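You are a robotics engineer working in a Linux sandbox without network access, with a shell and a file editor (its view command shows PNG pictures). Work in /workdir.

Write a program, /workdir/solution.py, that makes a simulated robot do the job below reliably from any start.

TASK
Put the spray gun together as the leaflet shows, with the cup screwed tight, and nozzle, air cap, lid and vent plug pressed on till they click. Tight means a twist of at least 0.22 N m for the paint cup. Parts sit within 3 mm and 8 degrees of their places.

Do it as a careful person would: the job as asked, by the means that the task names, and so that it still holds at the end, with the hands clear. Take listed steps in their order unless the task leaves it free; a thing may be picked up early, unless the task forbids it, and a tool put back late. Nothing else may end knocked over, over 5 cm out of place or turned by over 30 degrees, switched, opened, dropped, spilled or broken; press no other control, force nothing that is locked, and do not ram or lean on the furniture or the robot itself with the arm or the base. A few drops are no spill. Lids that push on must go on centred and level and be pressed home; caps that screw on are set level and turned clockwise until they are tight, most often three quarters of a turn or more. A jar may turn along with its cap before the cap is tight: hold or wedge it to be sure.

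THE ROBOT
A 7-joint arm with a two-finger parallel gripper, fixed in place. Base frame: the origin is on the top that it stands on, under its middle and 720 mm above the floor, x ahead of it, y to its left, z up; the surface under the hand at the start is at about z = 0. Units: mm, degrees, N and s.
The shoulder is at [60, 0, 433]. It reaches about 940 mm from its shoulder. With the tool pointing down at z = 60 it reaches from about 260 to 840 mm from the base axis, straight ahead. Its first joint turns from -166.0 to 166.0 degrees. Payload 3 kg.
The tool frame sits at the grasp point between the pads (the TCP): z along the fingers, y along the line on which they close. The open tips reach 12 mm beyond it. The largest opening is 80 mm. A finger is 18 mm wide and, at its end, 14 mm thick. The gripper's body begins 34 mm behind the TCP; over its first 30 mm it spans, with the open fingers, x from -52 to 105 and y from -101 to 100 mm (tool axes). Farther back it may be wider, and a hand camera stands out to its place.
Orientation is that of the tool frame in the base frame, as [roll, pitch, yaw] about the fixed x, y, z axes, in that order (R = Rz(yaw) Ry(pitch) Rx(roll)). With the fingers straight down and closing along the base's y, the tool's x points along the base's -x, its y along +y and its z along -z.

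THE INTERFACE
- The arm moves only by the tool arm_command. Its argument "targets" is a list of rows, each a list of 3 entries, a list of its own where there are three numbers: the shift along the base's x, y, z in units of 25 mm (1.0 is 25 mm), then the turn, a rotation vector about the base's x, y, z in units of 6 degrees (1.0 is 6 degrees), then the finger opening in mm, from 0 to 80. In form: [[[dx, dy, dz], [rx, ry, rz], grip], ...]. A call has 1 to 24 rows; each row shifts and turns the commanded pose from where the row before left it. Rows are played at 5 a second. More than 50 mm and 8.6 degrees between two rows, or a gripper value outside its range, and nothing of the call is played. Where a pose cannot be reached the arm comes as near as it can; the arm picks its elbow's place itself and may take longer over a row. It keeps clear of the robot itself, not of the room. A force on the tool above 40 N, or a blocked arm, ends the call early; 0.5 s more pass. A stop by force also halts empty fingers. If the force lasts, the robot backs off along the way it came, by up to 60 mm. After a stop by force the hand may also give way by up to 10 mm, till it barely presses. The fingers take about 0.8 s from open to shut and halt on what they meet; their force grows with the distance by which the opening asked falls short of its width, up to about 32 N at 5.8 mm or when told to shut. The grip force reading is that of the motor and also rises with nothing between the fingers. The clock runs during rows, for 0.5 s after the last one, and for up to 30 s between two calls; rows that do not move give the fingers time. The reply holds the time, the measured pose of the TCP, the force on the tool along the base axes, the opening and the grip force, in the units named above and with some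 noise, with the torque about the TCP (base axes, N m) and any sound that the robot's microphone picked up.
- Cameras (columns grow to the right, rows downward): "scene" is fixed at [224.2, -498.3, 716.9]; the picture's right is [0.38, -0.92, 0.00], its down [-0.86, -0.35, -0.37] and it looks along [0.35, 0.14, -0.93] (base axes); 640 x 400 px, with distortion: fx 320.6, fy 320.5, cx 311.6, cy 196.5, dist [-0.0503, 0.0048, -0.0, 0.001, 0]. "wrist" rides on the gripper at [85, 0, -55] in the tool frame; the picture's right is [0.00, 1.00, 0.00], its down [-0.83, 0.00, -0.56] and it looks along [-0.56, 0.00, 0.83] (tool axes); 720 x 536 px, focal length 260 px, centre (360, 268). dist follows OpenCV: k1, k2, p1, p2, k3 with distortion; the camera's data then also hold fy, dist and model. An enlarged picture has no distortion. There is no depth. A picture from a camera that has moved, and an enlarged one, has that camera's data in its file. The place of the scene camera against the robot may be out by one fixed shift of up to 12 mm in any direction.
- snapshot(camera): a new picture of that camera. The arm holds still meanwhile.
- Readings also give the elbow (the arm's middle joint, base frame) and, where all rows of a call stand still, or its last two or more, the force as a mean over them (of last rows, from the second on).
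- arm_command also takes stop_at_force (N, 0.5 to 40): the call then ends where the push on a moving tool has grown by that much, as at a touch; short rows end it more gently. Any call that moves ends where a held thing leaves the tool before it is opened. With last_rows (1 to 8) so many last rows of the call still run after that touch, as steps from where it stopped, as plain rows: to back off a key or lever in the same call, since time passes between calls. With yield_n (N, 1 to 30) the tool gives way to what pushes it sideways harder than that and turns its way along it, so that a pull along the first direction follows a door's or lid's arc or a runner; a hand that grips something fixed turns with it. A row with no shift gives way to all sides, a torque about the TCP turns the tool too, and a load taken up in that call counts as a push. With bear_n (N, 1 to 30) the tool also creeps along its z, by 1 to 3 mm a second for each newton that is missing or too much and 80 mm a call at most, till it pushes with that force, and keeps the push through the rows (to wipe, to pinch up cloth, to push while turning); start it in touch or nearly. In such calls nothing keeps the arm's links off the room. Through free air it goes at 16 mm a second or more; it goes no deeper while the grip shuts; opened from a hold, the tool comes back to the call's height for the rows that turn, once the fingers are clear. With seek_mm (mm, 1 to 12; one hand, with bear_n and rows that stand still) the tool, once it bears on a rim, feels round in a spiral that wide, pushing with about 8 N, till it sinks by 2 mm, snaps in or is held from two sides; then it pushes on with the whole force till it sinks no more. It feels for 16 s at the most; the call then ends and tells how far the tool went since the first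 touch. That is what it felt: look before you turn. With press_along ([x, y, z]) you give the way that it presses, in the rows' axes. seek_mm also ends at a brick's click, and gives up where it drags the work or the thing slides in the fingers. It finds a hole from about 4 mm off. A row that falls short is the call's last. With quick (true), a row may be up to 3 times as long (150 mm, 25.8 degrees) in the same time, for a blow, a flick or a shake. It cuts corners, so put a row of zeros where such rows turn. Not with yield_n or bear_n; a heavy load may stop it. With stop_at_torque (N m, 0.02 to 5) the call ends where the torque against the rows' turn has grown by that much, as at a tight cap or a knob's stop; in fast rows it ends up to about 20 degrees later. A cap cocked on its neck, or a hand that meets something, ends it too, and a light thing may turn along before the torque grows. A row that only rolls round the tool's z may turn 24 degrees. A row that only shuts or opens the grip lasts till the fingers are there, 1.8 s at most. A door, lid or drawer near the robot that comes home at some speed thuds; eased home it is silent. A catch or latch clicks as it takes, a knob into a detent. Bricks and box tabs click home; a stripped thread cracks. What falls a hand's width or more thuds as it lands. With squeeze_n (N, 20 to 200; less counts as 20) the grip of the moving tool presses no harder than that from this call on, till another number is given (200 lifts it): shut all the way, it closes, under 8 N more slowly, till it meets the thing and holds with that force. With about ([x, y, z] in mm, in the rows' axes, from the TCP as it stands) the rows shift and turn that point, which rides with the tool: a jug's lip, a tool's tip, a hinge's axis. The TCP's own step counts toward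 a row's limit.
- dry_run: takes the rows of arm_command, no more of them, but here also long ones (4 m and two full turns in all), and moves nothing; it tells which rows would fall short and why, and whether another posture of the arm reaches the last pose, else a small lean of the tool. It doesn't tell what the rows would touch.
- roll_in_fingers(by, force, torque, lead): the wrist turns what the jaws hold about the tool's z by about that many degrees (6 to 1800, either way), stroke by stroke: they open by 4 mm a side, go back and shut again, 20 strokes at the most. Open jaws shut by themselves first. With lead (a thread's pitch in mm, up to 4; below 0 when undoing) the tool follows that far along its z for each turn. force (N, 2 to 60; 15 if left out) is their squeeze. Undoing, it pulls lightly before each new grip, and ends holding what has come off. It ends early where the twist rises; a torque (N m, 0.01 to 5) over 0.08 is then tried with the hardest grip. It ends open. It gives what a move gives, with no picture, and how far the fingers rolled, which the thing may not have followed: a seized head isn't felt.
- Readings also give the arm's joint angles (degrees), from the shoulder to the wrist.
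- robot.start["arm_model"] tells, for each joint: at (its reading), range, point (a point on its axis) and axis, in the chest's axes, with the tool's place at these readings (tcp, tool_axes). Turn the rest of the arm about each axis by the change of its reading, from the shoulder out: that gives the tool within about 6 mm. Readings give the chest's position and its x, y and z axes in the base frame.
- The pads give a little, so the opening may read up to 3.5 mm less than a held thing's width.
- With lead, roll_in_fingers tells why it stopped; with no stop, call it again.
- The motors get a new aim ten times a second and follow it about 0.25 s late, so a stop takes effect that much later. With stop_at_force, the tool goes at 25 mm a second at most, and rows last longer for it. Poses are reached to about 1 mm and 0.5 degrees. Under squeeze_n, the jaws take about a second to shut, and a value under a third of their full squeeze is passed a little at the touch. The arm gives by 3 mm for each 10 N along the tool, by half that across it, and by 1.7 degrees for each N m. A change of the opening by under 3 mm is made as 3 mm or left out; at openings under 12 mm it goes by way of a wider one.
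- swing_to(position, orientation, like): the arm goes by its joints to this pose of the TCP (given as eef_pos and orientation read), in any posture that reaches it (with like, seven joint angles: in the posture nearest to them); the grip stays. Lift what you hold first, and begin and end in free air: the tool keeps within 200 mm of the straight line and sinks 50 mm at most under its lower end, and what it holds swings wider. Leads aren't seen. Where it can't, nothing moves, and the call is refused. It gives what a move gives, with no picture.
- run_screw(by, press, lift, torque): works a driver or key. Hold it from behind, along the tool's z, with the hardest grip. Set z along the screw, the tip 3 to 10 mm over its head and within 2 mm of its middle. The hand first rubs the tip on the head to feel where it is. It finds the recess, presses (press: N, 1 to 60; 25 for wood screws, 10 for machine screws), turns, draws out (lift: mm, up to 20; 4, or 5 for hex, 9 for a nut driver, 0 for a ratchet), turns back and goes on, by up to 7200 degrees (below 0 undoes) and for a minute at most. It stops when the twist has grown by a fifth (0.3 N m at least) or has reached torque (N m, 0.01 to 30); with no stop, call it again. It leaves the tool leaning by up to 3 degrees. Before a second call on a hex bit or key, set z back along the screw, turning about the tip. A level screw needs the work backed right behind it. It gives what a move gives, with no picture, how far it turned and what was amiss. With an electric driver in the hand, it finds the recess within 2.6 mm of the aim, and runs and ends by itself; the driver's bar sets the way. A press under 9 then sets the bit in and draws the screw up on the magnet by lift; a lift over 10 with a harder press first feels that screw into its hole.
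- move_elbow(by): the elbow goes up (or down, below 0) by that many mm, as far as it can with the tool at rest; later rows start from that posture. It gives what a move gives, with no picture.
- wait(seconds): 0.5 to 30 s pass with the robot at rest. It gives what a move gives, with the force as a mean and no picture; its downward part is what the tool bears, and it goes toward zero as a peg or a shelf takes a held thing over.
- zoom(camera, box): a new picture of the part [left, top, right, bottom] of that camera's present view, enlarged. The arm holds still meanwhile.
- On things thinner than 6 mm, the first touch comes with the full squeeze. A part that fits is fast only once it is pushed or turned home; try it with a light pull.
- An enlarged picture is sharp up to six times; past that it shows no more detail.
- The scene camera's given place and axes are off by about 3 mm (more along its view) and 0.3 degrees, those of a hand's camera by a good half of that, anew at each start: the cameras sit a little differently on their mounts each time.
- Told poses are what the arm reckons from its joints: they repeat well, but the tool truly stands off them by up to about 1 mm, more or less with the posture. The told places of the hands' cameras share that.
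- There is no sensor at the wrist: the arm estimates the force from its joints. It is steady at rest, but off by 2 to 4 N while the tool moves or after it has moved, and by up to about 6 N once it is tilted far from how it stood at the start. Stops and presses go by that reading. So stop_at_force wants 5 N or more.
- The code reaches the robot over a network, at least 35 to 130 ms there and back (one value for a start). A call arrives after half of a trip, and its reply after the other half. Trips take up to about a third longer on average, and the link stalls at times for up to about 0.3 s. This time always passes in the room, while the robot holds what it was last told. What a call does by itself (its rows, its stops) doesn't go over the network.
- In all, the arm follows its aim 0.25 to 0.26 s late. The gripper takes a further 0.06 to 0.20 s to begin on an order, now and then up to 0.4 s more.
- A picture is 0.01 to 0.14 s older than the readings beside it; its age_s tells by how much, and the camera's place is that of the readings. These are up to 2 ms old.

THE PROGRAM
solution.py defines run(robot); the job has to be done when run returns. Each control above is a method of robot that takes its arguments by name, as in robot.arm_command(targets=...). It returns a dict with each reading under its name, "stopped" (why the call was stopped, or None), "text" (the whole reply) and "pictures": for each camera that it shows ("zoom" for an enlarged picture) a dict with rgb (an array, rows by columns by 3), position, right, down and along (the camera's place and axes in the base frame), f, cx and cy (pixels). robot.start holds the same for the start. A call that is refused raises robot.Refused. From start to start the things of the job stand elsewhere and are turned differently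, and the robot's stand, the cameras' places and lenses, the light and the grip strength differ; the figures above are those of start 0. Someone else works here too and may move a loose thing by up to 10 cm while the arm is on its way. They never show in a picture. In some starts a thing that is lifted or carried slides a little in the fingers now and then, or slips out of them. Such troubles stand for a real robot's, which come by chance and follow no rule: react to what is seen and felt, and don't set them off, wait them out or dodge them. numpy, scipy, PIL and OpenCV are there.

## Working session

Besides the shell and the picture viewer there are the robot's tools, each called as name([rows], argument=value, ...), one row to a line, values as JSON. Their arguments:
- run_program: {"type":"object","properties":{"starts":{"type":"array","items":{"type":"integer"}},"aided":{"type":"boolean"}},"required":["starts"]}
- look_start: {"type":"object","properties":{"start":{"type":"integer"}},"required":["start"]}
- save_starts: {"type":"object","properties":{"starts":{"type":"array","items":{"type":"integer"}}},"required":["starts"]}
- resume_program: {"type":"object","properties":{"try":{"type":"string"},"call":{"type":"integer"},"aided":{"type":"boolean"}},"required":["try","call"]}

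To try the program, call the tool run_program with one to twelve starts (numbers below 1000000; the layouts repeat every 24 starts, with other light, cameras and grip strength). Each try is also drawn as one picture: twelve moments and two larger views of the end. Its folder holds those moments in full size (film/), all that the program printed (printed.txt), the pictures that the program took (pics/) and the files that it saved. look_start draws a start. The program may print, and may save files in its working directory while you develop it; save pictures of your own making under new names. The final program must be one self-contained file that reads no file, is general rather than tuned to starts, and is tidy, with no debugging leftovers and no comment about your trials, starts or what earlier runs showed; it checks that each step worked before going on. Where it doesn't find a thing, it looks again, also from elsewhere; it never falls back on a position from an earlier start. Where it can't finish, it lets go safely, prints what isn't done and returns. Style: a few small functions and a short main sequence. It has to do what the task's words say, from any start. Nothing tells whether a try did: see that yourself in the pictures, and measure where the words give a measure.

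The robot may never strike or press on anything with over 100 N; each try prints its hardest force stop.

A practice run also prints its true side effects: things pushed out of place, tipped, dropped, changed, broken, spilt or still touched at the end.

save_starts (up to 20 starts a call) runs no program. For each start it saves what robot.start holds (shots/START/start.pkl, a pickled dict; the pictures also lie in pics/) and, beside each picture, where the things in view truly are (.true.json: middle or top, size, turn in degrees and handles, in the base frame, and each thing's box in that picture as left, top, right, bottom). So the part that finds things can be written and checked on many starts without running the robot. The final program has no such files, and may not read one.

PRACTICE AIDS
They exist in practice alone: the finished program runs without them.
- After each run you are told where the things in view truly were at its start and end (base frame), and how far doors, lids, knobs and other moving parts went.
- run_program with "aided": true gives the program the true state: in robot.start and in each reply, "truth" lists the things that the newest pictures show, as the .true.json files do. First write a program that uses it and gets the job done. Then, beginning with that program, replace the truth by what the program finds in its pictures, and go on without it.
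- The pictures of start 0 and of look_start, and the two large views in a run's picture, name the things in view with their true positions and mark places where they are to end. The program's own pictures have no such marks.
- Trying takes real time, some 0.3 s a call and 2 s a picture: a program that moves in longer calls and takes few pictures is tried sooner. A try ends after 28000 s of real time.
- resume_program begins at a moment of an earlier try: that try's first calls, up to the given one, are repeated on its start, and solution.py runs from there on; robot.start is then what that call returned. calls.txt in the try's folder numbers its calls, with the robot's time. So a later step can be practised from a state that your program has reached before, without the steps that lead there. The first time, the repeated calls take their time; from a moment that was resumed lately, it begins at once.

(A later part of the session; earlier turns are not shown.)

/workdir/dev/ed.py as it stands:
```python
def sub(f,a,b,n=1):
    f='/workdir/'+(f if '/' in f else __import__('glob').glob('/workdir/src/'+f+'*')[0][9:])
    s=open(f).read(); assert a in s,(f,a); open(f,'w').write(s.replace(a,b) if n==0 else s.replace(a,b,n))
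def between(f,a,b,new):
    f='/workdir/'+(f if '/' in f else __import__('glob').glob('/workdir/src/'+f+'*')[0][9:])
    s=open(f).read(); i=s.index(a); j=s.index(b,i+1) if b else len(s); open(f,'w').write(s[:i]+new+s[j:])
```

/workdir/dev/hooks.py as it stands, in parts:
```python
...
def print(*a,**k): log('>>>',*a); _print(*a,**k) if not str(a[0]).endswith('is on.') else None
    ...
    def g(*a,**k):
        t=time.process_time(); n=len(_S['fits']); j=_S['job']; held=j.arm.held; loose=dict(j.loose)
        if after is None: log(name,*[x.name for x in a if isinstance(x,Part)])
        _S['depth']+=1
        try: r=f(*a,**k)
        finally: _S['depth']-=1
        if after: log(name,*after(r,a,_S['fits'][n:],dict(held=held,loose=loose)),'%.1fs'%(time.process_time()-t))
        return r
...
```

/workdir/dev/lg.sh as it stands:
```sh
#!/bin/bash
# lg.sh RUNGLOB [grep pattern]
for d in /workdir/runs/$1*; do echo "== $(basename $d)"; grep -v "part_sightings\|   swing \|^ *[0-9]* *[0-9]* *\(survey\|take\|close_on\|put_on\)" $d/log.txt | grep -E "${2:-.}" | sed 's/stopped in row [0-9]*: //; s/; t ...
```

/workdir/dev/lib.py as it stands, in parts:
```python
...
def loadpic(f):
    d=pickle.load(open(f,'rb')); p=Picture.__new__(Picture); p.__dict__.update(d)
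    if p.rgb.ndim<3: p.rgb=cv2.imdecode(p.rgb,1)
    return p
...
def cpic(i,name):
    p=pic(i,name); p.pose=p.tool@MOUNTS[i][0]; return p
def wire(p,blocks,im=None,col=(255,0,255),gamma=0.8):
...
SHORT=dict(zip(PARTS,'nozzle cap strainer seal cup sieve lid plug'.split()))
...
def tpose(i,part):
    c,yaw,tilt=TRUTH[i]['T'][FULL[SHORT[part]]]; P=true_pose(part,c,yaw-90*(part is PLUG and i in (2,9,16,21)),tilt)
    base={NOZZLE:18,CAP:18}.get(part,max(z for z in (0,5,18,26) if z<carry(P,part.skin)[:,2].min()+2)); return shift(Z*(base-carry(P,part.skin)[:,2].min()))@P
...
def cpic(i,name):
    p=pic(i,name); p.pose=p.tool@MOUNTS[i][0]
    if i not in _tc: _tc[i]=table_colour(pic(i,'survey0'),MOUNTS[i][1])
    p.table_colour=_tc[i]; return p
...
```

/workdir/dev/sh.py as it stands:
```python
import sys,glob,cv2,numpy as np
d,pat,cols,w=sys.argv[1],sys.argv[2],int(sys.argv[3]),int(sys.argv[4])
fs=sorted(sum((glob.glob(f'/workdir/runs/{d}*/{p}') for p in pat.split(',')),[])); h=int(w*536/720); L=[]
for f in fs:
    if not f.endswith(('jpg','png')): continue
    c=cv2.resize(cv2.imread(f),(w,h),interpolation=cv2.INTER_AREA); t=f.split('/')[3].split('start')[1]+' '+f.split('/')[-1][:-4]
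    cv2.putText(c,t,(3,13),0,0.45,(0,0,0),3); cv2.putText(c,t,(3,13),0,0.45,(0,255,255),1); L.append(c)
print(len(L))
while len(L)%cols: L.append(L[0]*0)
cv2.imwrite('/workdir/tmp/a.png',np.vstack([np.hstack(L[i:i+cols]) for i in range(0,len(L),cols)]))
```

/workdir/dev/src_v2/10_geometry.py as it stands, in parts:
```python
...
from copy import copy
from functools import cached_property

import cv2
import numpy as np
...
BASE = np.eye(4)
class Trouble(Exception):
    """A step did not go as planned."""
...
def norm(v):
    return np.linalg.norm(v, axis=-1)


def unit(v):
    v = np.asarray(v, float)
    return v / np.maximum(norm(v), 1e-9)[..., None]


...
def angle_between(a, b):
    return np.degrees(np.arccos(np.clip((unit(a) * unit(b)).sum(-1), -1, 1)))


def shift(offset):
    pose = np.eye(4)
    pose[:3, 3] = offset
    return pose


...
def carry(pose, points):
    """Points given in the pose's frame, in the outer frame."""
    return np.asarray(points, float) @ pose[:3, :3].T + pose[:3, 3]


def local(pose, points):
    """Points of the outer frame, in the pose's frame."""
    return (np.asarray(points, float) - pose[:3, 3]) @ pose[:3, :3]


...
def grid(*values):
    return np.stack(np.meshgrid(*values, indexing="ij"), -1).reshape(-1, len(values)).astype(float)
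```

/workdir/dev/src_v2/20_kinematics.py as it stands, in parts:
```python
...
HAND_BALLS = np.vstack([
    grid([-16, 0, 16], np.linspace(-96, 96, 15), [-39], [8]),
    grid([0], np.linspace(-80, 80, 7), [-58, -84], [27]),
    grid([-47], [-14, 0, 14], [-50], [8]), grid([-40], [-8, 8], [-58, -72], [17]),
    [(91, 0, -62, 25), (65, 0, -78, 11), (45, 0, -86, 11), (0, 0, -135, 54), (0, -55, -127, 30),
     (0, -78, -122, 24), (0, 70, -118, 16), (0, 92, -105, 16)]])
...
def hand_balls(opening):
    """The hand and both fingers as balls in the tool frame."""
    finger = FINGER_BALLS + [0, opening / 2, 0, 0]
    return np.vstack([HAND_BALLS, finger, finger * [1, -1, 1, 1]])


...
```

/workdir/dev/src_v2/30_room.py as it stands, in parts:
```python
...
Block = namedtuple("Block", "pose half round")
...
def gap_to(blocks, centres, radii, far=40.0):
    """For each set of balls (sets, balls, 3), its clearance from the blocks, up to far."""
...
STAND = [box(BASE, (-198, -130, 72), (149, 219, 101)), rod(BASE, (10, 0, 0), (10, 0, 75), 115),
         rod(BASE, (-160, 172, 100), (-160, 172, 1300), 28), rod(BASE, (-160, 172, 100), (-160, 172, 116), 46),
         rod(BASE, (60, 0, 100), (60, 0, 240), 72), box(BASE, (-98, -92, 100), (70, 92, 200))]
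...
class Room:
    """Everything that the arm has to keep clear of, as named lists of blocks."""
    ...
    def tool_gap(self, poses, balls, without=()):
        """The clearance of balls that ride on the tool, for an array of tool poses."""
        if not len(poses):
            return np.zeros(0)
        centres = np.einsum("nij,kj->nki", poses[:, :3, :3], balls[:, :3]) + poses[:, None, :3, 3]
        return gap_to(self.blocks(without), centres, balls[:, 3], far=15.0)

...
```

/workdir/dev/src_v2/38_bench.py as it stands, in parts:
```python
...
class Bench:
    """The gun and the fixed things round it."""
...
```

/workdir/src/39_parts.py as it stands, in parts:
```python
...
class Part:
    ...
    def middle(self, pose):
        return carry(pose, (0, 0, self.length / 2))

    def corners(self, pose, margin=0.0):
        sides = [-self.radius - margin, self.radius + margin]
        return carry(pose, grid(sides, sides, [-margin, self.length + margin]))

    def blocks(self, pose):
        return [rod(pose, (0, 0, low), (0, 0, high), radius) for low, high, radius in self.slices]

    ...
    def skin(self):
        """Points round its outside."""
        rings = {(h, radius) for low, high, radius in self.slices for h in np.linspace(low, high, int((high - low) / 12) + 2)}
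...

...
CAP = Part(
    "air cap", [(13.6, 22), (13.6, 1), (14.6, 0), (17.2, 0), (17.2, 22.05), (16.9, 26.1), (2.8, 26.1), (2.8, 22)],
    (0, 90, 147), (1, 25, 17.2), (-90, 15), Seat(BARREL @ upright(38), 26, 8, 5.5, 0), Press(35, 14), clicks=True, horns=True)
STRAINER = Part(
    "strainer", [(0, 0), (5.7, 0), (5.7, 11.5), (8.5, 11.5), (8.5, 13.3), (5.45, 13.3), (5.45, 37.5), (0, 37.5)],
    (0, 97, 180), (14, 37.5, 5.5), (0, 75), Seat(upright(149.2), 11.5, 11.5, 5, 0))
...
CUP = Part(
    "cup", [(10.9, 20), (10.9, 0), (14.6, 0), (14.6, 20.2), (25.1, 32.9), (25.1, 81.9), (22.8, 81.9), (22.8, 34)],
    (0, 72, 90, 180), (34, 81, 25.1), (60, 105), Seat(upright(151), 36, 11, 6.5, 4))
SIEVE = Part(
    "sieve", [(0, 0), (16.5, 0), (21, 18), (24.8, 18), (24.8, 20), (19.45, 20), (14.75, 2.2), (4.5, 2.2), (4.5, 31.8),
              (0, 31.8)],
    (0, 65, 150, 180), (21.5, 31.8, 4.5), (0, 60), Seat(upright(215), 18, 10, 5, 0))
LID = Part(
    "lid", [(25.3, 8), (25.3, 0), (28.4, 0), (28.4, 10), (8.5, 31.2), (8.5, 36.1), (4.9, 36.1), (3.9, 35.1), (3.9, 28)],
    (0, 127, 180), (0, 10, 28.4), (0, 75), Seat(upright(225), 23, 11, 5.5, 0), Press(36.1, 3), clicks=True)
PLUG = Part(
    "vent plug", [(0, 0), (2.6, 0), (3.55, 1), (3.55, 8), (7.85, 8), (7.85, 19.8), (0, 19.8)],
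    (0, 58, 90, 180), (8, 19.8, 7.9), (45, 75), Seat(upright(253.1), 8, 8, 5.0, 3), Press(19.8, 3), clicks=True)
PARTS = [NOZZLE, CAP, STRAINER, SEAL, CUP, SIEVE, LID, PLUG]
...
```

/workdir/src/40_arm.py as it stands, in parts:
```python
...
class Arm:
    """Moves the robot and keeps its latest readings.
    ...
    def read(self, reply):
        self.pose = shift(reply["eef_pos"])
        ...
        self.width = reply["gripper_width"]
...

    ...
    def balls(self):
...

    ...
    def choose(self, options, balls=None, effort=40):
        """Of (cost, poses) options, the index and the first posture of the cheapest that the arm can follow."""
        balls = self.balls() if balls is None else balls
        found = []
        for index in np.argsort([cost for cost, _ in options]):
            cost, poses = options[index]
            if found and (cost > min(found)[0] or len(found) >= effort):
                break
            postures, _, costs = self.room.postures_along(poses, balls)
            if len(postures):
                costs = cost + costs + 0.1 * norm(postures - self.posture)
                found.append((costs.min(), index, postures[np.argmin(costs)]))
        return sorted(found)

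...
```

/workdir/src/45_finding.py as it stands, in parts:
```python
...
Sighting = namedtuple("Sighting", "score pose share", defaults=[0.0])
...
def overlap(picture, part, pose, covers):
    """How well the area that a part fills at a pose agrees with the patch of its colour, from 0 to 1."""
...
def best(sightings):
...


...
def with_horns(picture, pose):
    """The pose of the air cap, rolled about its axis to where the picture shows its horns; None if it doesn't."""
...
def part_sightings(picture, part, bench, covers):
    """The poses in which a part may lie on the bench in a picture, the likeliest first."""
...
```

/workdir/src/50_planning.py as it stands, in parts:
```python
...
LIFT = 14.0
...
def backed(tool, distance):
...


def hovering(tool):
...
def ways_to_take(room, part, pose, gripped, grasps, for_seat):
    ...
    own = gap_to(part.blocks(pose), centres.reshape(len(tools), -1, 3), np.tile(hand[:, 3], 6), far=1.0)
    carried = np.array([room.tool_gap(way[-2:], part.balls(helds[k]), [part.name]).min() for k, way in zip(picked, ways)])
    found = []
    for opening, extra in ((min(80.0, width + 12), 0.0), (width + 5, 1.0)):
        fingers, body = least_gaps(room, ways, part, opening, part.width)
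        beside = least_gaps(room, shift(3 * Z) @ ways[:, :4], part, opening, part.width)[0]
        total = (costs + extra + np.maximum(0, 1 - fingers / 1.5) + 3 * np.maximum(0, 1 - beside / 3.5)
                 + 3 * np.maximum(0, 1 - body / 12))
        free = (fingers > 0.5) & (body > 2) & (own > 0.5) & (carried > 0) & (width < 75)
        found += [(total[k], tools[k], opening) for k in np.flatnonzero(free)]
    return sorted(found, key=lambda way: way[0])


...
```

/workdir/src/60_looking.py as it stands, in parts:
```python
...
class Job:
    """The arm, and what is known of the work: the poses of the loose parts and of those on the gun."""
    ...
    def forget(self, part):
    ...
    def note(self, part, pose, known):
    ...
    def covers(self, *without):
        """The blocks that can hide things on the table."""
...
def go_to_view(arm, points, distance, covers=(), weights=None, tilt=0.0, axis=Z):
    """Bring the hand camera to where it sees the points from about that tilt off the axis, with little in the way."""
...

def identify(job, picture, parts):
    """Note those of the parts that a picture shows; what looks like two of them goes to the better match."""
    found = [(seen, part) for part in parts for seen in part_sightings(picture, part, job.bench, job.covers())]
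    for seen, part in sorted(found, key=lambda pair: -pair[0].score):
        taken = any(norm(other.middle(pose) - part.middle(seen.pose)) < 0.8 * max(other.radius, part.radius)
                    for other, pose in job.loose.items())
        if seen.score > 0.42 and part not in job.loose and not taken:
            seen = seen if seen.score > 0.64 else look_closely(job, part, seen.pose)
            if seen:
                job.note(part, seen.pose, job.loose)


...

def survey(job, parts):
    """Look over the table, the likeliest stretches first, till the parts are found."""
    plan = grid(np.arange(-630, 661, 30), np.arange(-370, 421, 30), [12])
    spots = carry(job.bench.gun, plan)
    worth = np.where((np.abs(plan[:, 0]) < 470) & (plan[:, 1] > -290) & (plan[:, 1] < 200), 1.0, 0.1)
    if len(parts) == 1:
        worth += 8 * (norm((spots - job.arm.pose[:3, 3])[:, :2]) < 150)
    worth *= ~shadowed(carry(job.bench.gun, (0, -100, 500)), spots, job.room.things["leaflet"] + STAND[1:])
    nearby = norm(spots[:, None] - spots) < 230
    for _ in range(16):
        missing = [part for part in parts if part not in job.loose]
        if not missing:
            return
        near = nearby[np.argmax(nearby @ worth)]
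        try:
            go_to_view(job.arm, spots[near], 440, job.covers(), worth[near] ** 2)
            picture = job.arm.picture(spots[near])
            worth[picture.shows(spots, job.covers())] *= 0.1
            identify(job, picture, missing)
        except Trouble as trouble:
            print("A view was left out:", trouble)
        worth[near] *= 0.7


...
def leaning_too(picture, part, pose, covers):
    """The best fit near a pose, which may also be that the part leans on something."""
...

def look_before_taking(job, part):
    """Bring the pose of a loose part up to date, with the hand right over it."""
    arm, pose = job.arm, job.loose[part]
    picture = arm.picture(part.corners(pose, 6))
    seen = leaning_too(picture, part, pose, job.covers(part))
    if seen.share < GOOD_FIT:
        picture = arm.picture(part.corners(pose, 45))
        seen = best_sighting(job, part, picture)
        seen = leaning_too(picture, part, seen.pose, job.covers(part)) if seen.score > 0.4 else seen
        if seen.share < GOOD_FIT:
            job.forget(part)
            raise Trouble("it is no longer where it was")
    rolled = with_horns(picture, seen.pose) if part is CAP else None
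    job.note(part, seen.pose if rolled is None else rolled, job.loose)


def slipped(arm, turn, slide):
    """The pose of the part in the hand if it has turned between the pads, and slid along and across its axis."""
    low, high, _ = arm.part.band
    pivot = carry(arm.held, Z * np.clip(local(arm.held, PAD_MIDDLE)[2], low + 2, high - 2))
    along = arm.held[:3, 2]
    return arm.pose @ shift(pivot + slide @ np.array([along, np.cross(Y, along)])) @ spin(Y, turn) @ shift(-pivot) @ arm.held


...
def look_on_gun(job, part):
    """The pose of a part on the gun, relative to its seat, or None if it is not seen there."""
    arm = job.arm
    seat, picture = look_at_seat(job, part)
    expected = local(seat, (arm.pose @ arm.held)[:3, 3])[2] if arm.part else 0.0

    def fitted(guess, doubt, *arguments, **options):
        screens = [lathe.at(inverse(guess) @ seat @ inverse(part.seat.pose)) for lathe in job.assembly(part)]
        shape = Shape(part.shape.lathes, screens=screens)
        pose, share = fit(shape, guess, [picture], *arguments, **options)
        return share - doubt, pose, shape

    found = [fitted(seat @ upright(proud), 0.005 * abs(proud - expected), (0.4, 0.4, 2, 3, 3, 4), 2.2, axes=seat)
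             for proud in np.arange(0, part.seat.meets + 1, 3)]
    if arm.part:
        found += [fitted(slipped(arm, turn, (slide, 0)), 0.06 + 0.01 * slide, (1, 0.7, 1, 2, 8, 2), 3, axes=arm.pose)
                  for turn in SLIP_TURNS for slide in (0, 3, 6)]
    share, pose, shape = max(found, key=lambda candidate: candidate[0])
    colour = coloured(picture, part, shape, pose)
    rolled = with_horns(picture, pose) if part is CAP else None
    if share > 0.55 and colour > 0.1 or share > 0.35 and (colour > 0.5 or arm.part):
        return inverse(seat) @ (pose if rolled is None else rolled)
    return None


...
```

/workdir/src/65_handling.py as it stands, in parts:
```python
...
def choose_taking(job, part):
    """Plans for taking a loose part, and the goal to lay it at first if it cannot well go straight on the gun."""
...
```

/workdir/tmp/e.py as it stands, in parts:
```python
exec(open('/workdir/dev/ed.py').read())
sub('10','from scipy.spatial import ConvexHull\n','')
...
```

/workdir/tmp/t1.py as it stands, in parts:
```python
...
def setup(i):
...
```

View /workdir/tmp/a.png

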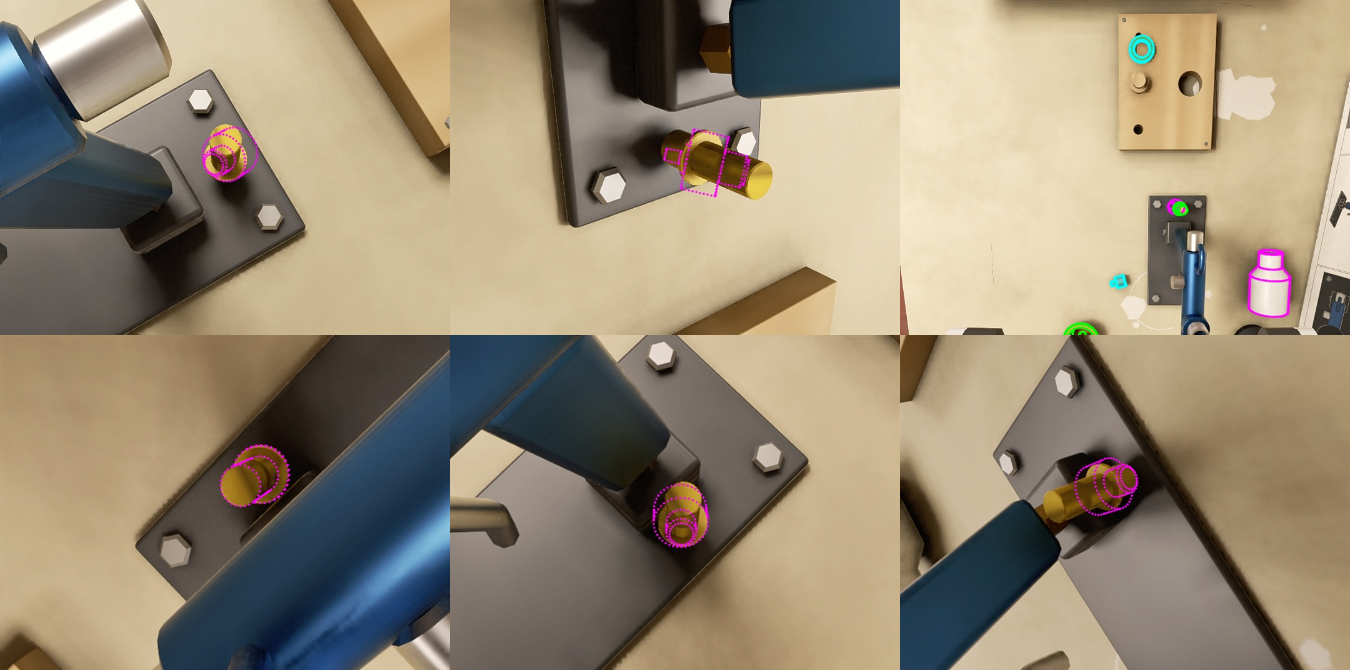

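```bash
cd /workdir; cat tmp/t1.py; grep -n "air cap is on" -B30 runs/029_start20/log.txt | grep -v "look_at_seat\|  swing" | sed 's/stopped in row [0-9]*: //; s/the force on the tool changed by as much.*tool got/FSTOP/; s/  */ /g' | cut -c1-160 | head -5;  python3 dev/ins.py 029 'S|\||plug' | cut -c1-330
```

```text
exec(open('/workdir/dev/lib.py').read())
def setup(i):
    G=MOUNTS[i][1]; room=Room((224,-498,717)); arm=Arm.__new__(Arm); arm.room=room; arm.posture=np.radians([0,0,0,100,0,80,-45]); arm.width=80; arm.part=None
    bench=Bench(room,G); room.things['leaflet']=leaflet_blocks(LEAF[i]); G=bench.gun
    for p in PARTS: room.things[p.name]=p.blocks(tpose(i,p))
    return G,room,arm,bench
def desc(p,pl,pose):
    lean=np.degrees(np.arctan2(-pl.held[0,2],-pl.held[2,2])); g=pl.tool@pl.held
    return 'c%.1f l%.0f t%.0f o%.0f sk%.0f off%.0f'%(pl.cost,lean,angle_between(pl.tool[:3,2],-Z),pl.opening-p.width,angle_between(g[:3,2],pose[:3,2]),norm(carry(g,Z*sum(p.band[:2])/2)-carry(pose,Z*sum(p.band[:2])/2)))
if __name__=='__main__':
  for i in map(int,sys.argv[1:]):
    G,room,arm,bench=setup(i)
    out=[]; T=time.time()
    for p in PARTS:
        pose=tpose(i,p); t=time.time(); plans=plan_taking(arm,p,pose,seat_goal(p,G@p.seat.pose))
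        if not plans or plans[0].cost>6.5:
            o=p.name+' '+(desc(p,plans[0],pose) if plans else 'NONE')
            rest=tilts_for_laying(p,pose)[0]
            plans=plan_taking(arm,p,pose,table_goal(room,bench,p,rest,pose[:3,3]),True)
            o+=' move: '+(desc(p,plans[0],pose) if plans else 'NONE')
            if not plans:
                _,r2,a2,b2=setup(i); plans=plan_taking(a2,p,pose,table_goal(r2,b2,p,rest,pose[:3,3]),True); o+=' early: '+(desc(p,plans[0],pose) if plans else 'NONE')
            out.append(o+' %.0fs'%(time.time()-t))
        room.things[p.name]=p.blocks(G@p.seat.pose)
    print(i,'%.0fs'%(time.time()-T),' | '.join(out),flush=True)
155- 238 298 with_horns None 0.2s
156- 238 298 look_in_hand True [ 1.15 -0.01 0.27 0.11 2.5 0.02] 0.63 0.63 w 33.1 err [10.52 -2.24 1.02] v050_handaircap 1.1s
157- 238 298 lay_down
158- 239 303 carry 16 top 126 [ -36. 56. 29. 97. -36. 55. -168.] off [ 1. -0. -0. -0. 0. 0. 0.]
160- 247 314 part_sightings air cap [('0.79/0.85', [129.0, -260.0, 17.0], 90)] 0.5s
029_16 seal F8:172.7 S[-1.4,1.3,-4.1]:168.4 F15:167.5 v8.88/0.73 t0.8 T-1,-0,9 ok
029_16 vent plug F8:280.1 F15:274.3* v1.31/0.82 t0.9 T-0,-0,1 ok
029_18 seal F8:176.8 S[-1.3,-0.8,-5.1]:171.4 F15:163.3 v0.29/0.73 t14.6 T0,0,1 | F8:176.3 S[-1.0,0.4,-5.1]:171.1 F15:161.8 v-0.54/0.68 t15.2 T0,0,0 | F8:175.7 S[-1.1,-0.7,-4.6]:169.8 F15:161.8 v2.22/0.77 t3.6 T0,0,0 ok
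029_18 vent plug F8:274.7 F15:272.2 v2.37/0.92 t1.3 T0,0,5 ok
029_20 air cap F7:82.6 F8:82.6 F15:82.6 v31.72/0.50 t40.4 T20,1,0 | F7:82.1 F8:81.9 F15:81.9 v29.71/0.61 t0.3 T20,1,-3 | F7:81.2 F8:81.1 F15:81.2 v29.93/0.63 t3.7 T20,1,3 | F7:81.1 F8:81.1 S[0.5,-3.4,-0.1]:81.3 F15:80.9 v30.14/0.63 t2.9 T21,-2,1 |
029_20 air cap F7:80.9 F8:81.0 F15:80.9 v30.15/0.65 t0.7 T20,2,0 | F7:80.6 F8:79.9 F15:79.9 v29.74/0.66 t1.3 T20,1,-1 | F7:79.7 F8:79.7 F15:79.9 v30.22/0.68 t1.2 T21,0,1 | F7:79.0 F8:79.0 S[0.7,-3.9,0.9]:79.8 F15:79.5 v30.5/0.65 t4.1 T21,-3,2 |
029_20 strainer F8:189.6 S[0.8,-0.8,-10.7]:178.4 v0.21/0.78 t0.9 T1,1,0 ok
029_20 seal F8:175.9 S[-0.4,0.5,-9.5]:165.5 F15:161.7 v1.56/0.82 t1.6 T1,1,0 ok
029_20 vent plug F8:278.1 F15:274.0 v2.64/0.97 t0.2 T1,1,3 ok
029_21 vent plug F8:278.8 F15:274.3 v2.01/0.98 t0.4 T-0,0,2 ok
029_22 seal F8:163.6 F15:161.3 v-0.78/0.79 t15.0 T-0,-0,0 | F8:170.9 F15:161.1 v0.55/0.76 t0.7 T1,0,0 ok
029_22 vent plug F8:277.9 F15:274.3 v2.61/0.98 t0.7 T1,0,3 ok
029_23 strainer F8:191.6 S[-0.5,0.2,-10.2]:181.4 v0.27/0.75 t0.6 T1,-1,0 ok
029_23 seal F8:172.8 S[0.8,-0.4,-5.7]:167.3 F15:167.1 v8.22/0.70 t0.6 T2,0,8 ok
029_23 vent plug F8:277.8 F15:273.4 v2.23/0.97 t0.5 T1,0,3 ok
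```

```bash
cd /workdir; grep "part_sightings air\|with_horns\|aircap\|taking air" runs/029_start20/log.txt | head -14 | sed 's/  */ /g' | cut -c1-200; python3 dev/sh.py 029_start20 'v*preaircap*,v*closeair*,v01[0-9]_handaircap*' 4 340; dev/lg.sh 029_start18 'limit|Trouble|thud' 250;  dev/lg.sh 029_start23 'horns|aircap' 160
```

```text
 21 25 part_sightings air cap [] 0.1s
 30 42 part_sightings air cap [('0.73/0.74', [280.0, -19.0, 34.0], 94)] 0.4s
 83 114 choose_taking air cap direct c0.4 lean -90 tilt 4 open 12 held [-12.5 0. 3.2] at [280. -19. 34.] 1.3s
 86 122 with_horns None 0.3s
 86 122 look_before_taking [-0.11 1.47 -1.71 -0.12 3.86 0.88] 0.45 0.54 err [-11.13 0.05 -1.6 ] v015_preaircap 1.1s
 98 136 with_horns None 0.3s
 98 136 look_in_hand True [-2.67 0.38 0.33 -0.01 0.93 -1.55] 0.42 0.53 w 33.1 err [-8.76 -0.37 -0.62] v016_handaircap 1.2s
 103 148 with_horns None 0.3s
 103 148 look_in_hand True [ 0.07 1.6 -0.13 0.01 -1.16 -0.77] 0.29 0.47 w 33.1 err [ 8.24 -1.55 -0.65] v017_handaircap 1.2s
 105 150 look_at_seat [-0. -0.53 0.14] 0.72 v018_seataircap 0.3s
 115 160 look_at_seat [-0.01 -0.48 0.3 ] 0.68 v019_seataircap 0.3s
 115 160 with_horns None 0.2s
 115 160 look_on_gun [ 0.07 -9.13 31.72] 0.50 col 0.63 HELD tilt 40.4 [20.5 1.35 0. ] v020_onaircap 1.1s
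 119 164 with_horns None 0.3s
5
== 029_start18
 321 549 >>> Trouble with the sieve: it is not in the fingers.
 467 764 . {'stop_at_force': 32} at [2.02 0.02 285.8 ] F [0.14 -0.71 3.1 ] w 2.4 the force on the tool passed its limit at 51 N ['heard: snap']
== 029_start23
 83 108 with_horns ('by 2', 'level 2.0') 0.2s
 83 108 look_before_taking [0.95 -2.1 -0.01 2. -0.19 -0.23] 0.86 0.86 err [-0.16 0.26 0.11] v015_preaircap 1.1s
 97 123 with_horns ('by 0', 'level -0.1') 0.3s
 97 123 look_in_hand True [0.86 0.5 -0.61 -0. 0.56 -0.21] 0.82 0.82 w 33.3 err [0.8 -0.27 0.85] v016_handaircap 1.3s
 101 130 with_horns ('by 0', 'level -0.1') 0.3s
 101 130 look_in_hand True [0.37 0.16 -0.15 -0.1 -0.12 0.07] 0.83 0.83 w 33.3 err [0.66 -0.74 0.73] v017_handaircap 1.2s
 103 132 look_at_seat [-0.01 -0. 0.25] 0.84 v018_seataircap 0.3s
 113 145 look_at_seat [-0.01 0.06 0.28] 0.78 v019_seataircap 0.3s
 113 145 with_horns ('by 0', 'level 0.0') 0.3s
 113 145 look_on_gun [0.08 0.03 0.33] 0.75 col 0.23 HELD tilt 0.1 [1.05 0.37 0. ] v020_onaircap 1.2s
 118 150 with_horns ('by 3', 'level -3.0') 0.2s
 118 150 look_on_gun [0.2 0.02 0.32] 0.84 col 0.27 tilt 0.5 [0.05 0.37 0. ] v021_onaircap 0.6s
```

View /workdir/tmp/a.png

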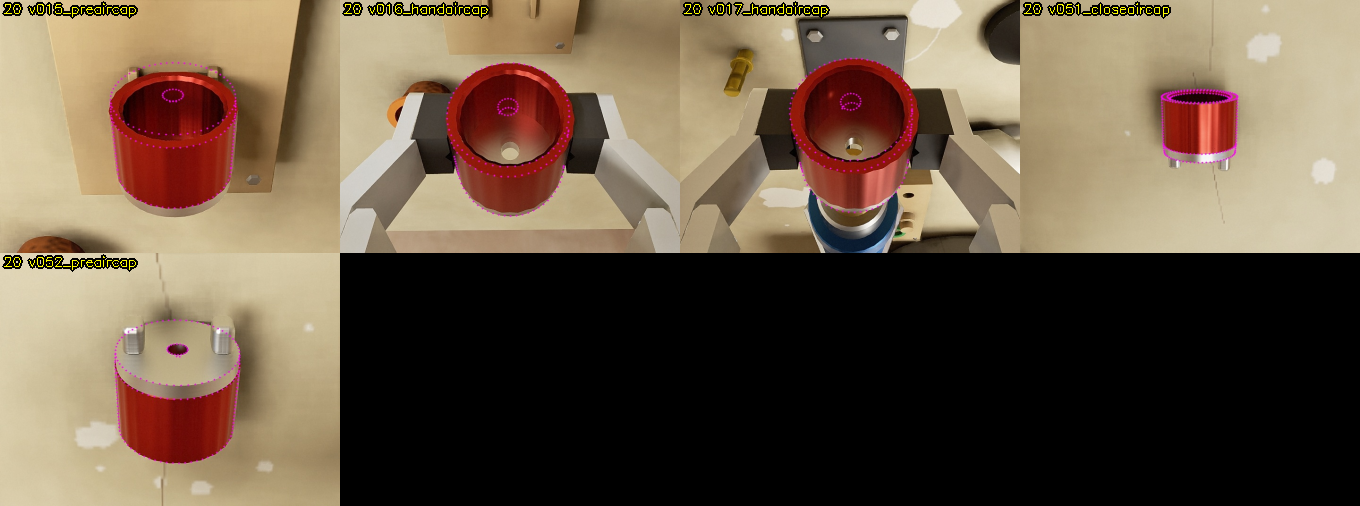

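```bash
cd /workdir; export OMP_NUM_THREADS=1 OPENBLAS_NUM_THREADS=1; cat >> dev/lib.py <<'EOF'
def job_from(f,posture=(0,0,0,100,0,80,-45)):
    p=loadpic(sorted(glob.glob('/workdir/runs/'+f+'*.pkl'))[0]); N={q.name:q for q in PARTS}
    job=Job.__new__(Job); job.room=Room((224,-498,717)); job.loose={}; job.mounted={}
    arm=job.arm=Arm.__new__(Arm); arm.room=job.room; arm.posture=np.radians(posture); arm.width=80; arm.part=None; arm.pose=p.tool
    job.bench=Bench(job.room,p.gun); job.room.things['leaflet']=[Block(*b) for b in p.leaflet]
    for k,v in p.loose.items(): job.note(N[k],v,job.loose)
    for k,v in p.mounted.items(): job.note(N[k],v,job.mounted)
    return job,p
def desc(p,pl,pose):
    lean=np.degrees(np.arctan2(-pl.held[0,2],-pl.held[2,2])); g=pl.tool@pl.held
    return 'c%.1f l%.0f t%.0f o%.0f sk%.0f off%.0f'%(pl.cost,lean,angle_between(pl.tool[:3,2],-Z),pl.opening-p.width,angle_between(g[:3,2],pose[:3,2]),norm(carry(g,Z*sum(p.band[:2])/2)-carry(pose,Z*sum(p.band[:2])/2)))
EOF
cat > tmp/p1.py <<'EOF'
exec(open('/workdir/dev/lib.py').read())
job,p=job_from('029_start17/v029'); G=job.bench.gun
pose=job.loose[STRAINER]; print(local(G,pose[:3,3]),pose[:3,2], local(G,tpose(17,STRAINER)[:3,3]))
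for P in (pose,tpose(17,STRAINER)):
    job.note(STRAINER,P,job.loose)
    try: pl,goal=choose_taking(job,STRAINER); print(desc(STRAINER,pl[0],P),goal is None,local(G,pl[0].tool[:3,3]),pl[0].tool[:3,:3].T@G[:3,:3])
    except Trouble as e: print(e)
for i in range(24):
    G=MOUNTS[i][1]; print(i,' '.join('%s%s'%(SHORT[q],local(G,q.middle(tpose(i,q)))[:2].round().astype(int).tolist()) for q in (STRAINER,PLUG,SIEVE,LID,CUP)))
EOF
python3 tmp/p1.py
```

```text
[-76.71  24.8    5.01] [ 0. -0.  1.] [-76.33  25.61   5.  ]
there is no way to take it
c8.2 l38 t38 o12 sk0 off0 True [-76.75  30.54  41.38] [[-0.07  0.79 -0.61]
 [ 1.    0.09  0.  ]
 [ 0.05 -0.61 -0.79]]
0 strainer[22, 123] plug[-57, 96] sieve[100, -121] lid[363, 90] cup[-29, -106]
1 strainer[-438, 80] plug[-167, 52] sieve[-96, -87] lid[84, -73] cup[-81, -179]
2 strainer[-267, -134] plug[29, -128] sieve[110, -54] lid[257, 126] cup[-159, -66]
3 strainer[-44, 165] plug[-237, 116] sieve[192, -161] lid[44, 111] cup[-81, -160]
4 strainer[-323, 56] plug[-29, 67] sieve[226, 67] lid[-23, -129] cup[-316, -253]
5 strainer[-339, 102] plug[-134, 93] sieve[-28, -101] lid[83, 80] cup[-229, 131]
6 strainer[-72, -233] plug[-173, -5] sieve[160, 80] lid[321, 96] cup[28, 138]
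7 strainer[-11, 108] plug[-158, 45] sieve[-13, -135] lid[399, 65] cup[98, -93]
8 strainer[-26, 128] plug[-306, 82] sieve[45, -114] lid[147, -147] cup[-173, 116]
9 strainer[88, 74] plug[-163, -14] sieve[129, -2] lid[8, -165] cup[-41, 111]
10 strainer[7, -125] plug[-78, 74] sieve[324, 187] lid[366, 51] cup[-141, -118]
11 strainer[-187, 105] plug[-123, 1] sieve[406, -69] lid[230, 82] cup[-30, 127]
12 strainer[-369, -114] plug[-259, 79] sieve[162, -198] lid[69, -201] cup[6, 96]
13 strainer[-385, -216] plug[-54, 102] sieve[87, 49] lid[217, -178] cup[-90, -127]
14 strainer[72, -64] plug[-88, -57] sieve[-69, -137] lid[177, 116] cup[-146, 105]
15 strainer[-114, 1] plug[-8, -83] sieve[74, -136] lid[89, 116] cup[-14, 126]
16 strainer[14, 124] plug[-35, -71] sieve[252, -149] lid[95, 32] cup[-251, 89]
17 strainer[-75, 25] plug[-317, 82] sieve[111, -52] lid[118, 71] cup[-147, -162]
18 strainer[-27, 73] plug[-150, 82] sieve[294, 135] lid[100, -160] cup[30, -59]
19 strainer[-105, -5] plug[-340, -93] sieve[223, -86] lid[120, -73] cup[-129, 125]
20 strainer[-4, 85] plug[-179, 30] sieve[386, -79] lid[14, -129] cup[-126, -132]
21 strainer[106, 50] plug[-364, 21] sieve[116, -188] lid[389, 74] cup[-56, -94]
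22 strainer[59, -42] plug[-271, -108] sieve[234, 139] lid[164, -134] cup[46, 104]
23 strainer[-118, -79] plug[-168, 130] sieve[-83, 93] lid[106, 125] cup[4, -147]
```

```bash
cd /workdir; export OMP_NUM_THREADS=1 OPENBLAS_NUM_THREADS=1; ls data/19; cat >> dev/lib.py <<'EOF'
def topview(room,centre,span=300,extra=(),size=600):
    im=np.full((size,size,3),255,np.uint8); f=lambda P:np.column_stack([(P[:,0]-centre[0])/span*size+size/2,size/2-(P[:,1]-centre[1])/span*size])
    for n,bl in room.things.items():
        if n in('table','wall'): continue
        for b in bl:
            a=np.linspace(0,2*np.pi,24)
            P=np.vstack([np.column_stack([np.cos(a),np.sin(a),0*a+s])*b.half for s in(-1,1)]) if b.round else grid([-1,1],[-1,1],[-1,1])*b.half
            W=carry(b.pose,P); z=W[:,2].max(); cv2.polylines(im,[cv2.convexHull(f(W).astype(np.int32))],True,(0,0,int(min(255,z*2))),1)
    for P,c in extra:
        for x,y in f(P): cv2.circle(im,(int(x),int(y)),1,c,-1)
    return im
EOF
cat > tmp/p2.py <<'EOF'
exec(open('/workdir/tmp/t1.py').read().split("if __name__")[0])
G,room,arm,bench=setup(19); pose=tpose(19,PLUG); print(G[:3,3],G[:3,0],pose[:3,3],pose[:3,2])
a=topview(room,pose[:3,3],500)
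p=cpic(19,'plug0') if os.path.exists('/workdir/data/19/plug0.pkl') else cpic(19,'survey0')
b=cv2.resize(wire(p,STAND[:2]+bench.fixtures[1:2])[:,:,::-1],(806,600))
cv2.imwrite('/workdir/tmp/a.png',np.hstack([a,b]))
EOF
python3 tmp/p2.py
```

```text
calls.txt
cap0.pkl
cap1.pkl
cup0.pkl
cup1.pkl
film
film.png
fing0.pkl
fing1.pkl
fing2.pkl
gun0.pkl
gun1.pkl
gun2.pkl
lid0.pkl
lid1.pkl
nozzle0.pkl
nozzle1.pkl
pics
plug0.pkl
plug1.pkl
printed.txt
seal0.pkl
seal1.pkl
sieve0.pkl
sieve1.pkl
solution.py
strainer0.pkl
strainer1.pkl
survey0.pkl
survey00.pkl
survey01.pkl
survey1.pkl
survey10.pkl
survey11.pkl
[499.31 247.13   0.  ] [ 1. -0.  0.] [163.8  146.34   7.85] [-0.48  0.87  0.  ]
```

View /workdir/tmp/a.png

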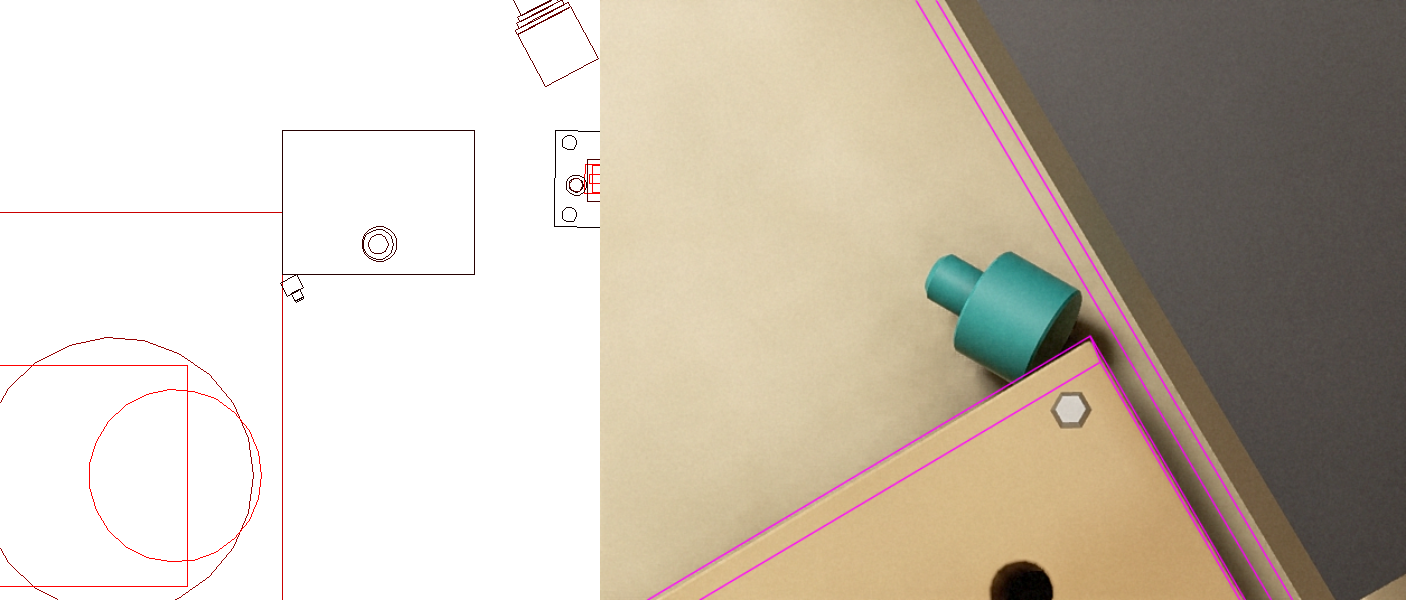

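```bash
cd /workdir; export OMP_NUM_THREADS=1 OPENBLAS_NUM_THREADS=1; cat > tmp/e1.py <<'EOF'
exec(open('/workdir/dev/ed.py').read())
between('60','def identify','def survey','''def is_another(job, part, pose, eye):
    """Whether what looks like this part at a pose is one of the other parts that are known to lie there."""
    sight = unit(part.middle(pose) - eye)
    return any(norm(np.cross(sight, other.middle(there) - eye)) < 0.8 * max(other.size, part.size)
               for other, there in job.loose.items() if other is not part)


def identify(job, picture, parts):
    """Note those of the parts that a picture shows; what looks like two of them goes to the better match."""
    found = [(seen, part) for part in parts for seen in part_sightings(picture, part, job.bench, job.covers())]
    for seen, part in sorted(found, key=lambda pair: -pair[0].score):
        if seen.score > 0.42 and part not in job.loose and not is_another(job, part, seen.pose, picture.eye):
            seen = seen if seen.score > 0.64 else look_closely(job, part, seen.pose)
            if seen:
                job.note(part, seen.pose, job.loose)


def look_closely(job, part, pose):
    """Look for a part round a pose, from near by and from more than one side if need be."""
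    for tilt in (10, 40):
        go_to_view(job.arm, carry(pose, part.skin), 200, job.covers(part), tilt=tilt)
        seen = best_sighting(job, part, job.arm.picture(part.corners(pose, 25)))
        if seen.score > 0.56:
            return seen
    return None


def best_sighting(job, part, picture):
    found = part_sightings(picture, part, job.bench, job.covers(part))
    return best([seen for seen in found if not is_another(job, part, seen.pose, picture.eye)] + [Sighting(0.0, BASE)])


''')
between('60','def look_before_taking','def slipped','''def look_before_taking(job, part):
    """Bring the pose of a loose part up to date, with the hand right over it."""
    pose = job.loose[part]
    for margin in (8, 45):
        picture = job.arm.picture(part.corners(pose, margin))
        seen, afresh = leaning_too(picture, part, pose, job.covers(part)), best_sighting(job, part, picture)
        if afresh.score > 0.4:
            afresh = leaning_too(picture, part, afresh.pose, job.covers(part))
            seen = afresh if afresh.score > seen.score + 0.04 else seen
        if seen.share > 0.55:
            rolled = with_horns(picture, seen.pose) if part is CAP else None
            job.note(part, seen.pose if rolled is None else rolled, job.loose)
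            return
    job.forget(part)
    raise Trouble("it is no longer where it was")


''')
sub('60','''    if arm.part:
        found += [fitted(slipped(arm, turn, (slide, 0)), 0.06 + 0.01 * slide, (1, 0.7, 1, 2, 8, 2), 3, axes=arm.pose)
                  for turn in SLIP_TURNS for slide in (0, 3, 6)]
    share, pose, shape = max(found, key=lambda candidate: candidate[0])
''','''    share, pose, shape = max(found, key=itemgetter(0))
    if arm.part:
        found = [fitted(slipped(arm, turn, (slide, 0)), 0.06 + 0.01 * slide, (1, 0.7, 1, 2, 8, 2), 3, axes=arm.pose)
                 for turn in SLIP_TURNS for slide in (0, 3, 6)]
        least = overlap(picture, part, pose, ()) - 0.02
        found = [other for other in found if other[0] > share and overlap(picture, part, other[1], ()) > least]
        share, pose, shape = max(found, key=itemgetter(0), default=(share, pose, shape))
''')
sub('10','from functools import cached_property\n','from functools import cached_property\nfrom operator import itemgetter\n')
sub('50','''    found = []
    for opening, extra''','''    resting = min(0, gap_to(room.blocks([part.name]), skin[None], np.zeros(len(skin)))[0])
    found = []
    for opening, extra''')
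sub('50','(carried > 0)','(carried > resting - 1)')
EOF
python3 tmp/e1.py; python3 tmp/p1.py | head -8; python3 tmp/g1.py 027_start1,029_start18,029_start22,029_start20 'onseal|onvent|oncup' | sed 's/array//; s/  */ /g'
```

```text
[-76.71  24.8    5.01] [ 0. -0.  1.] [-76.33  25.61   5.  ]
c14.2 l-60 t60 o68 sk0 off28 False [-105.73   25.08   36.07] [[ 0.13 -0.48  0.87]
 [-0.97 -0.26  0.  ]
 [ 0.22 -0.84 -0.5 ]]
c8.2 l38 t38 o12 sk0 off0 True [-76.75  30.54  41.38] [[-0.07  0.79 -0.61]
 [ 1.    0.09  0.  ]
 [ 0.05 -0.61 -0.79]]
0 strainer[22, 123] plug[-57, 96] sieve[100, -121] lid[363, 90] cup[-29, -106]
027_1 seal old [0.21 0.34 7.2 ] 0.68 T [0.61 0.31 7.25] new (([0.2, 0.3, 7.2]), 0.6) 0.68 0.70 0.5s
027_1 cup old [-0.17 -0.13 4.25] 0.59 T [ 1.32 -0.39 4.05] new (([-0.2, -0.1, 4.2]), 0.4) 0.59 0.61 0.9s
027_1 vent plug old [-0.05 0.08 0.97] 0.65 T [-2.92 -1.82 6. ] new (([-1.4, -0.5, 8.3]), 23.0) 0.65 0.78 0.4s
029_18 seal old [-0.03 -0.41 0.29] 0.73 T [0.25 0.09 1.25] new (([ 0. , -0.5, -0. ]), 14.4) 0.65 0.74 0.5s
029_18 seal old [-0.37 -0.43 -0.54] 0.68 T [0.25 0.09 0.25] new (([-0.4, -0.4, -0.3]), 14.8) 0.58 0.69 0.5s
029_18 seal old [-0.03 -0.03 2.22] 0.77 T [0.25 0.09 0.25] new (([-0. , -0. , 2.2]), 3.6) 0.73 0.76 0.4s
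029_18 cup old [ 0.18 -0.34 4.58] 0.62 T [0.25 0.09 4.05] new (([ 0.2, -0.3, 4.6]), 0.2) 0.62 0.62 0.9s
029_18 vent plug old [0.08 0.01 2.37] 0.92 T [0.25 0.09 5. ] new (([0.1, 0. , 2.4]), 1.3) 0.91 0.92 0.4s
029_20 seal old [0.29 0.25 1.56] 0.82 T [1. 1.04 0.25] new (([0.3, 0.2, 1.6]), 1.6) 0.79 0.82 0.4s
029_20 cup old [0.17 0.1 4.18] 0.61 T [1. 1.04 4.05] new (([0.2, 0.1, 4.2]), 0.2) 0.61 0.61 0.9s
029_20 vent plug old [ 0.01 -0.07 2.64] 0.97 T [1. 1.04 3. ] new (([ 0. , -0.1, 2.6]), 0.2) 0.97 0.84 0.4s
029_22 seal old [-0.04 -0.63 -0.78] 0.79 T [-0.16 -0.49 0.25] new (([-0.1, -0.6, -0.5]), 14.8) 0.73 0.79 0.4s
029_22 seal old [0.46 0.06 0.55] 0.76 T [0.55 0.21 0.25] new (([0.5, 0.1, 0.6]), 0.7) 0.73 0.76 0.4s
029_22 cup old [-0. -0.04 4.01] 0.68 T [0.55 0.21 4.05] new (([-0., -0., 4.]), 1.0) 0.67 0.68 0.8s
029_22 vent plug old [0.01 0.08 2.61] 0.98 T [0.55 0.21 3. ] new (([0. , 0.1, 2.6]), 0.7) 0.98 0.78 0.3s
```

```bash
cd /workdir; export OMP_NUM_THREADS=1 OPENBLAS_NUM_THREADS=1; python3 dev/sh.py 029_start18 'v*onseal*' 3 440; dev/lg.sh 029_start18 'seal' 160 | head -12; cat > tmp/p1.py <<'EOF'
exec(open('/workdir/dev/lib.py').read())
job,p=job_from('029_start17/v029'); G=job.bench.gun
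pose=job.loose[STRAINER]; P=tpose(17,STRAINER); job.note(STRAINER,P,job.loose)
pl,goal=choose_taking(job,STRAINER)
for q in pl[:6]: print(desc(STRAINER,q,P))
pl=pl[0]
for Q in (P,pose):
    tool=shift(Q[:3,3]-P[:3,3])@pl.tool
    ways=np.array([[backed(tool,d) for d in (0,5,10,16,24,33)]+[shift(LIFT*Z)@tool,hovering(tool)]])
    print(job.room.tool_gap(ways[0],hand_balls(pl.opening)[len(HAND_BALLS):],['strainer']),job.room.tool_gap(ways[0],HAND_BALLS,['strainer']),job.room.tool_gap(ways[0][[0,-2,-1]],STRAINER.balls(pl.held),['strainer']))
EOF
python3 tmp/p1.py
```

```text
5
== 029_start18
 149 188 choose_taking seal direct c8.3 lean -30 tilt 30 open 12 held [-9.1 0. 12.96] at [-317. -1. 20.] 6.6s
 153 200 look_before_taking [-2.63 -0.26 0.01 -0.31 0.51 0. ] 0.86 0.87 err [-0.92 -0.71 -0.76] v028_preseal 0.8s
 167 215 look_in_hand True [0.16 0.73 -0.06 -0.16 -2.1 -0.1 ] 0.83 0.83 w 27.3 err [-1.16 -0.55 0.35] v029_handseal 1.0s
 171 223 look_in_hand True [-0.26 0.02 -0.21 -0.01 -0.47 -0.01] 0.81 0.81 w 27.3 err [-0.59 -0.52 -0.24] v030_handseal 1.0s
 173 224 look_at_seat [0.74 -0.26 0.26] 0.77 v031_seatseal 0.4s
 184 251 look_at_seat [1. -0.53 0.47] 0.68 v032_seatseal 0.4s
 184 251 look_on_gun [-0.03 -0.41 0.29] 0.73 col 0.43 HELD tilt 14.6 [0.25 0.09 1.25] v033_onseal 1.0s
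 188 256 look_in_hand True [-0.25 0.01 -0.71 -0.27 -9.51 -0.22] 0.87 0.88 w 27.3 err [-0.33 -0.61 -0.31] v034_handseal 0.9s
 190 258 look_at_seat [0.82 -0.35 0.29] 0.77 v035_seatseal 0.4s
 199 278 look_at_seat [1.32 -0.63 0.21] 0.72 v036_seatseal 0.4s
 199 278 look_on_gun [-0.37 -0.43 -0.54] 0.68 col 0.31 HELD tilt 15.2 [0.25 0.09 0.25] v037_onseal 1.0s
c8.2 l38 t38 o12 sk0 off0
c8.5 l38 t38 o12 sk0 off0
[ 3.18  7.19 10.22 13.86 15.   15.    4.16 15.  ] [ 5.08  7.96  9.52  9.46  8.09  6.54  2.55 11.34] [ 0.    1.15 15.  ]
[ 2.48  6.38  9.41 13.05 15.   15.    3.34 15.  ] [ 4.39  7.21  8.73 10.23  8.85  7.3   1.74 12.11] [ 0.01  0.33 15.  ]
```

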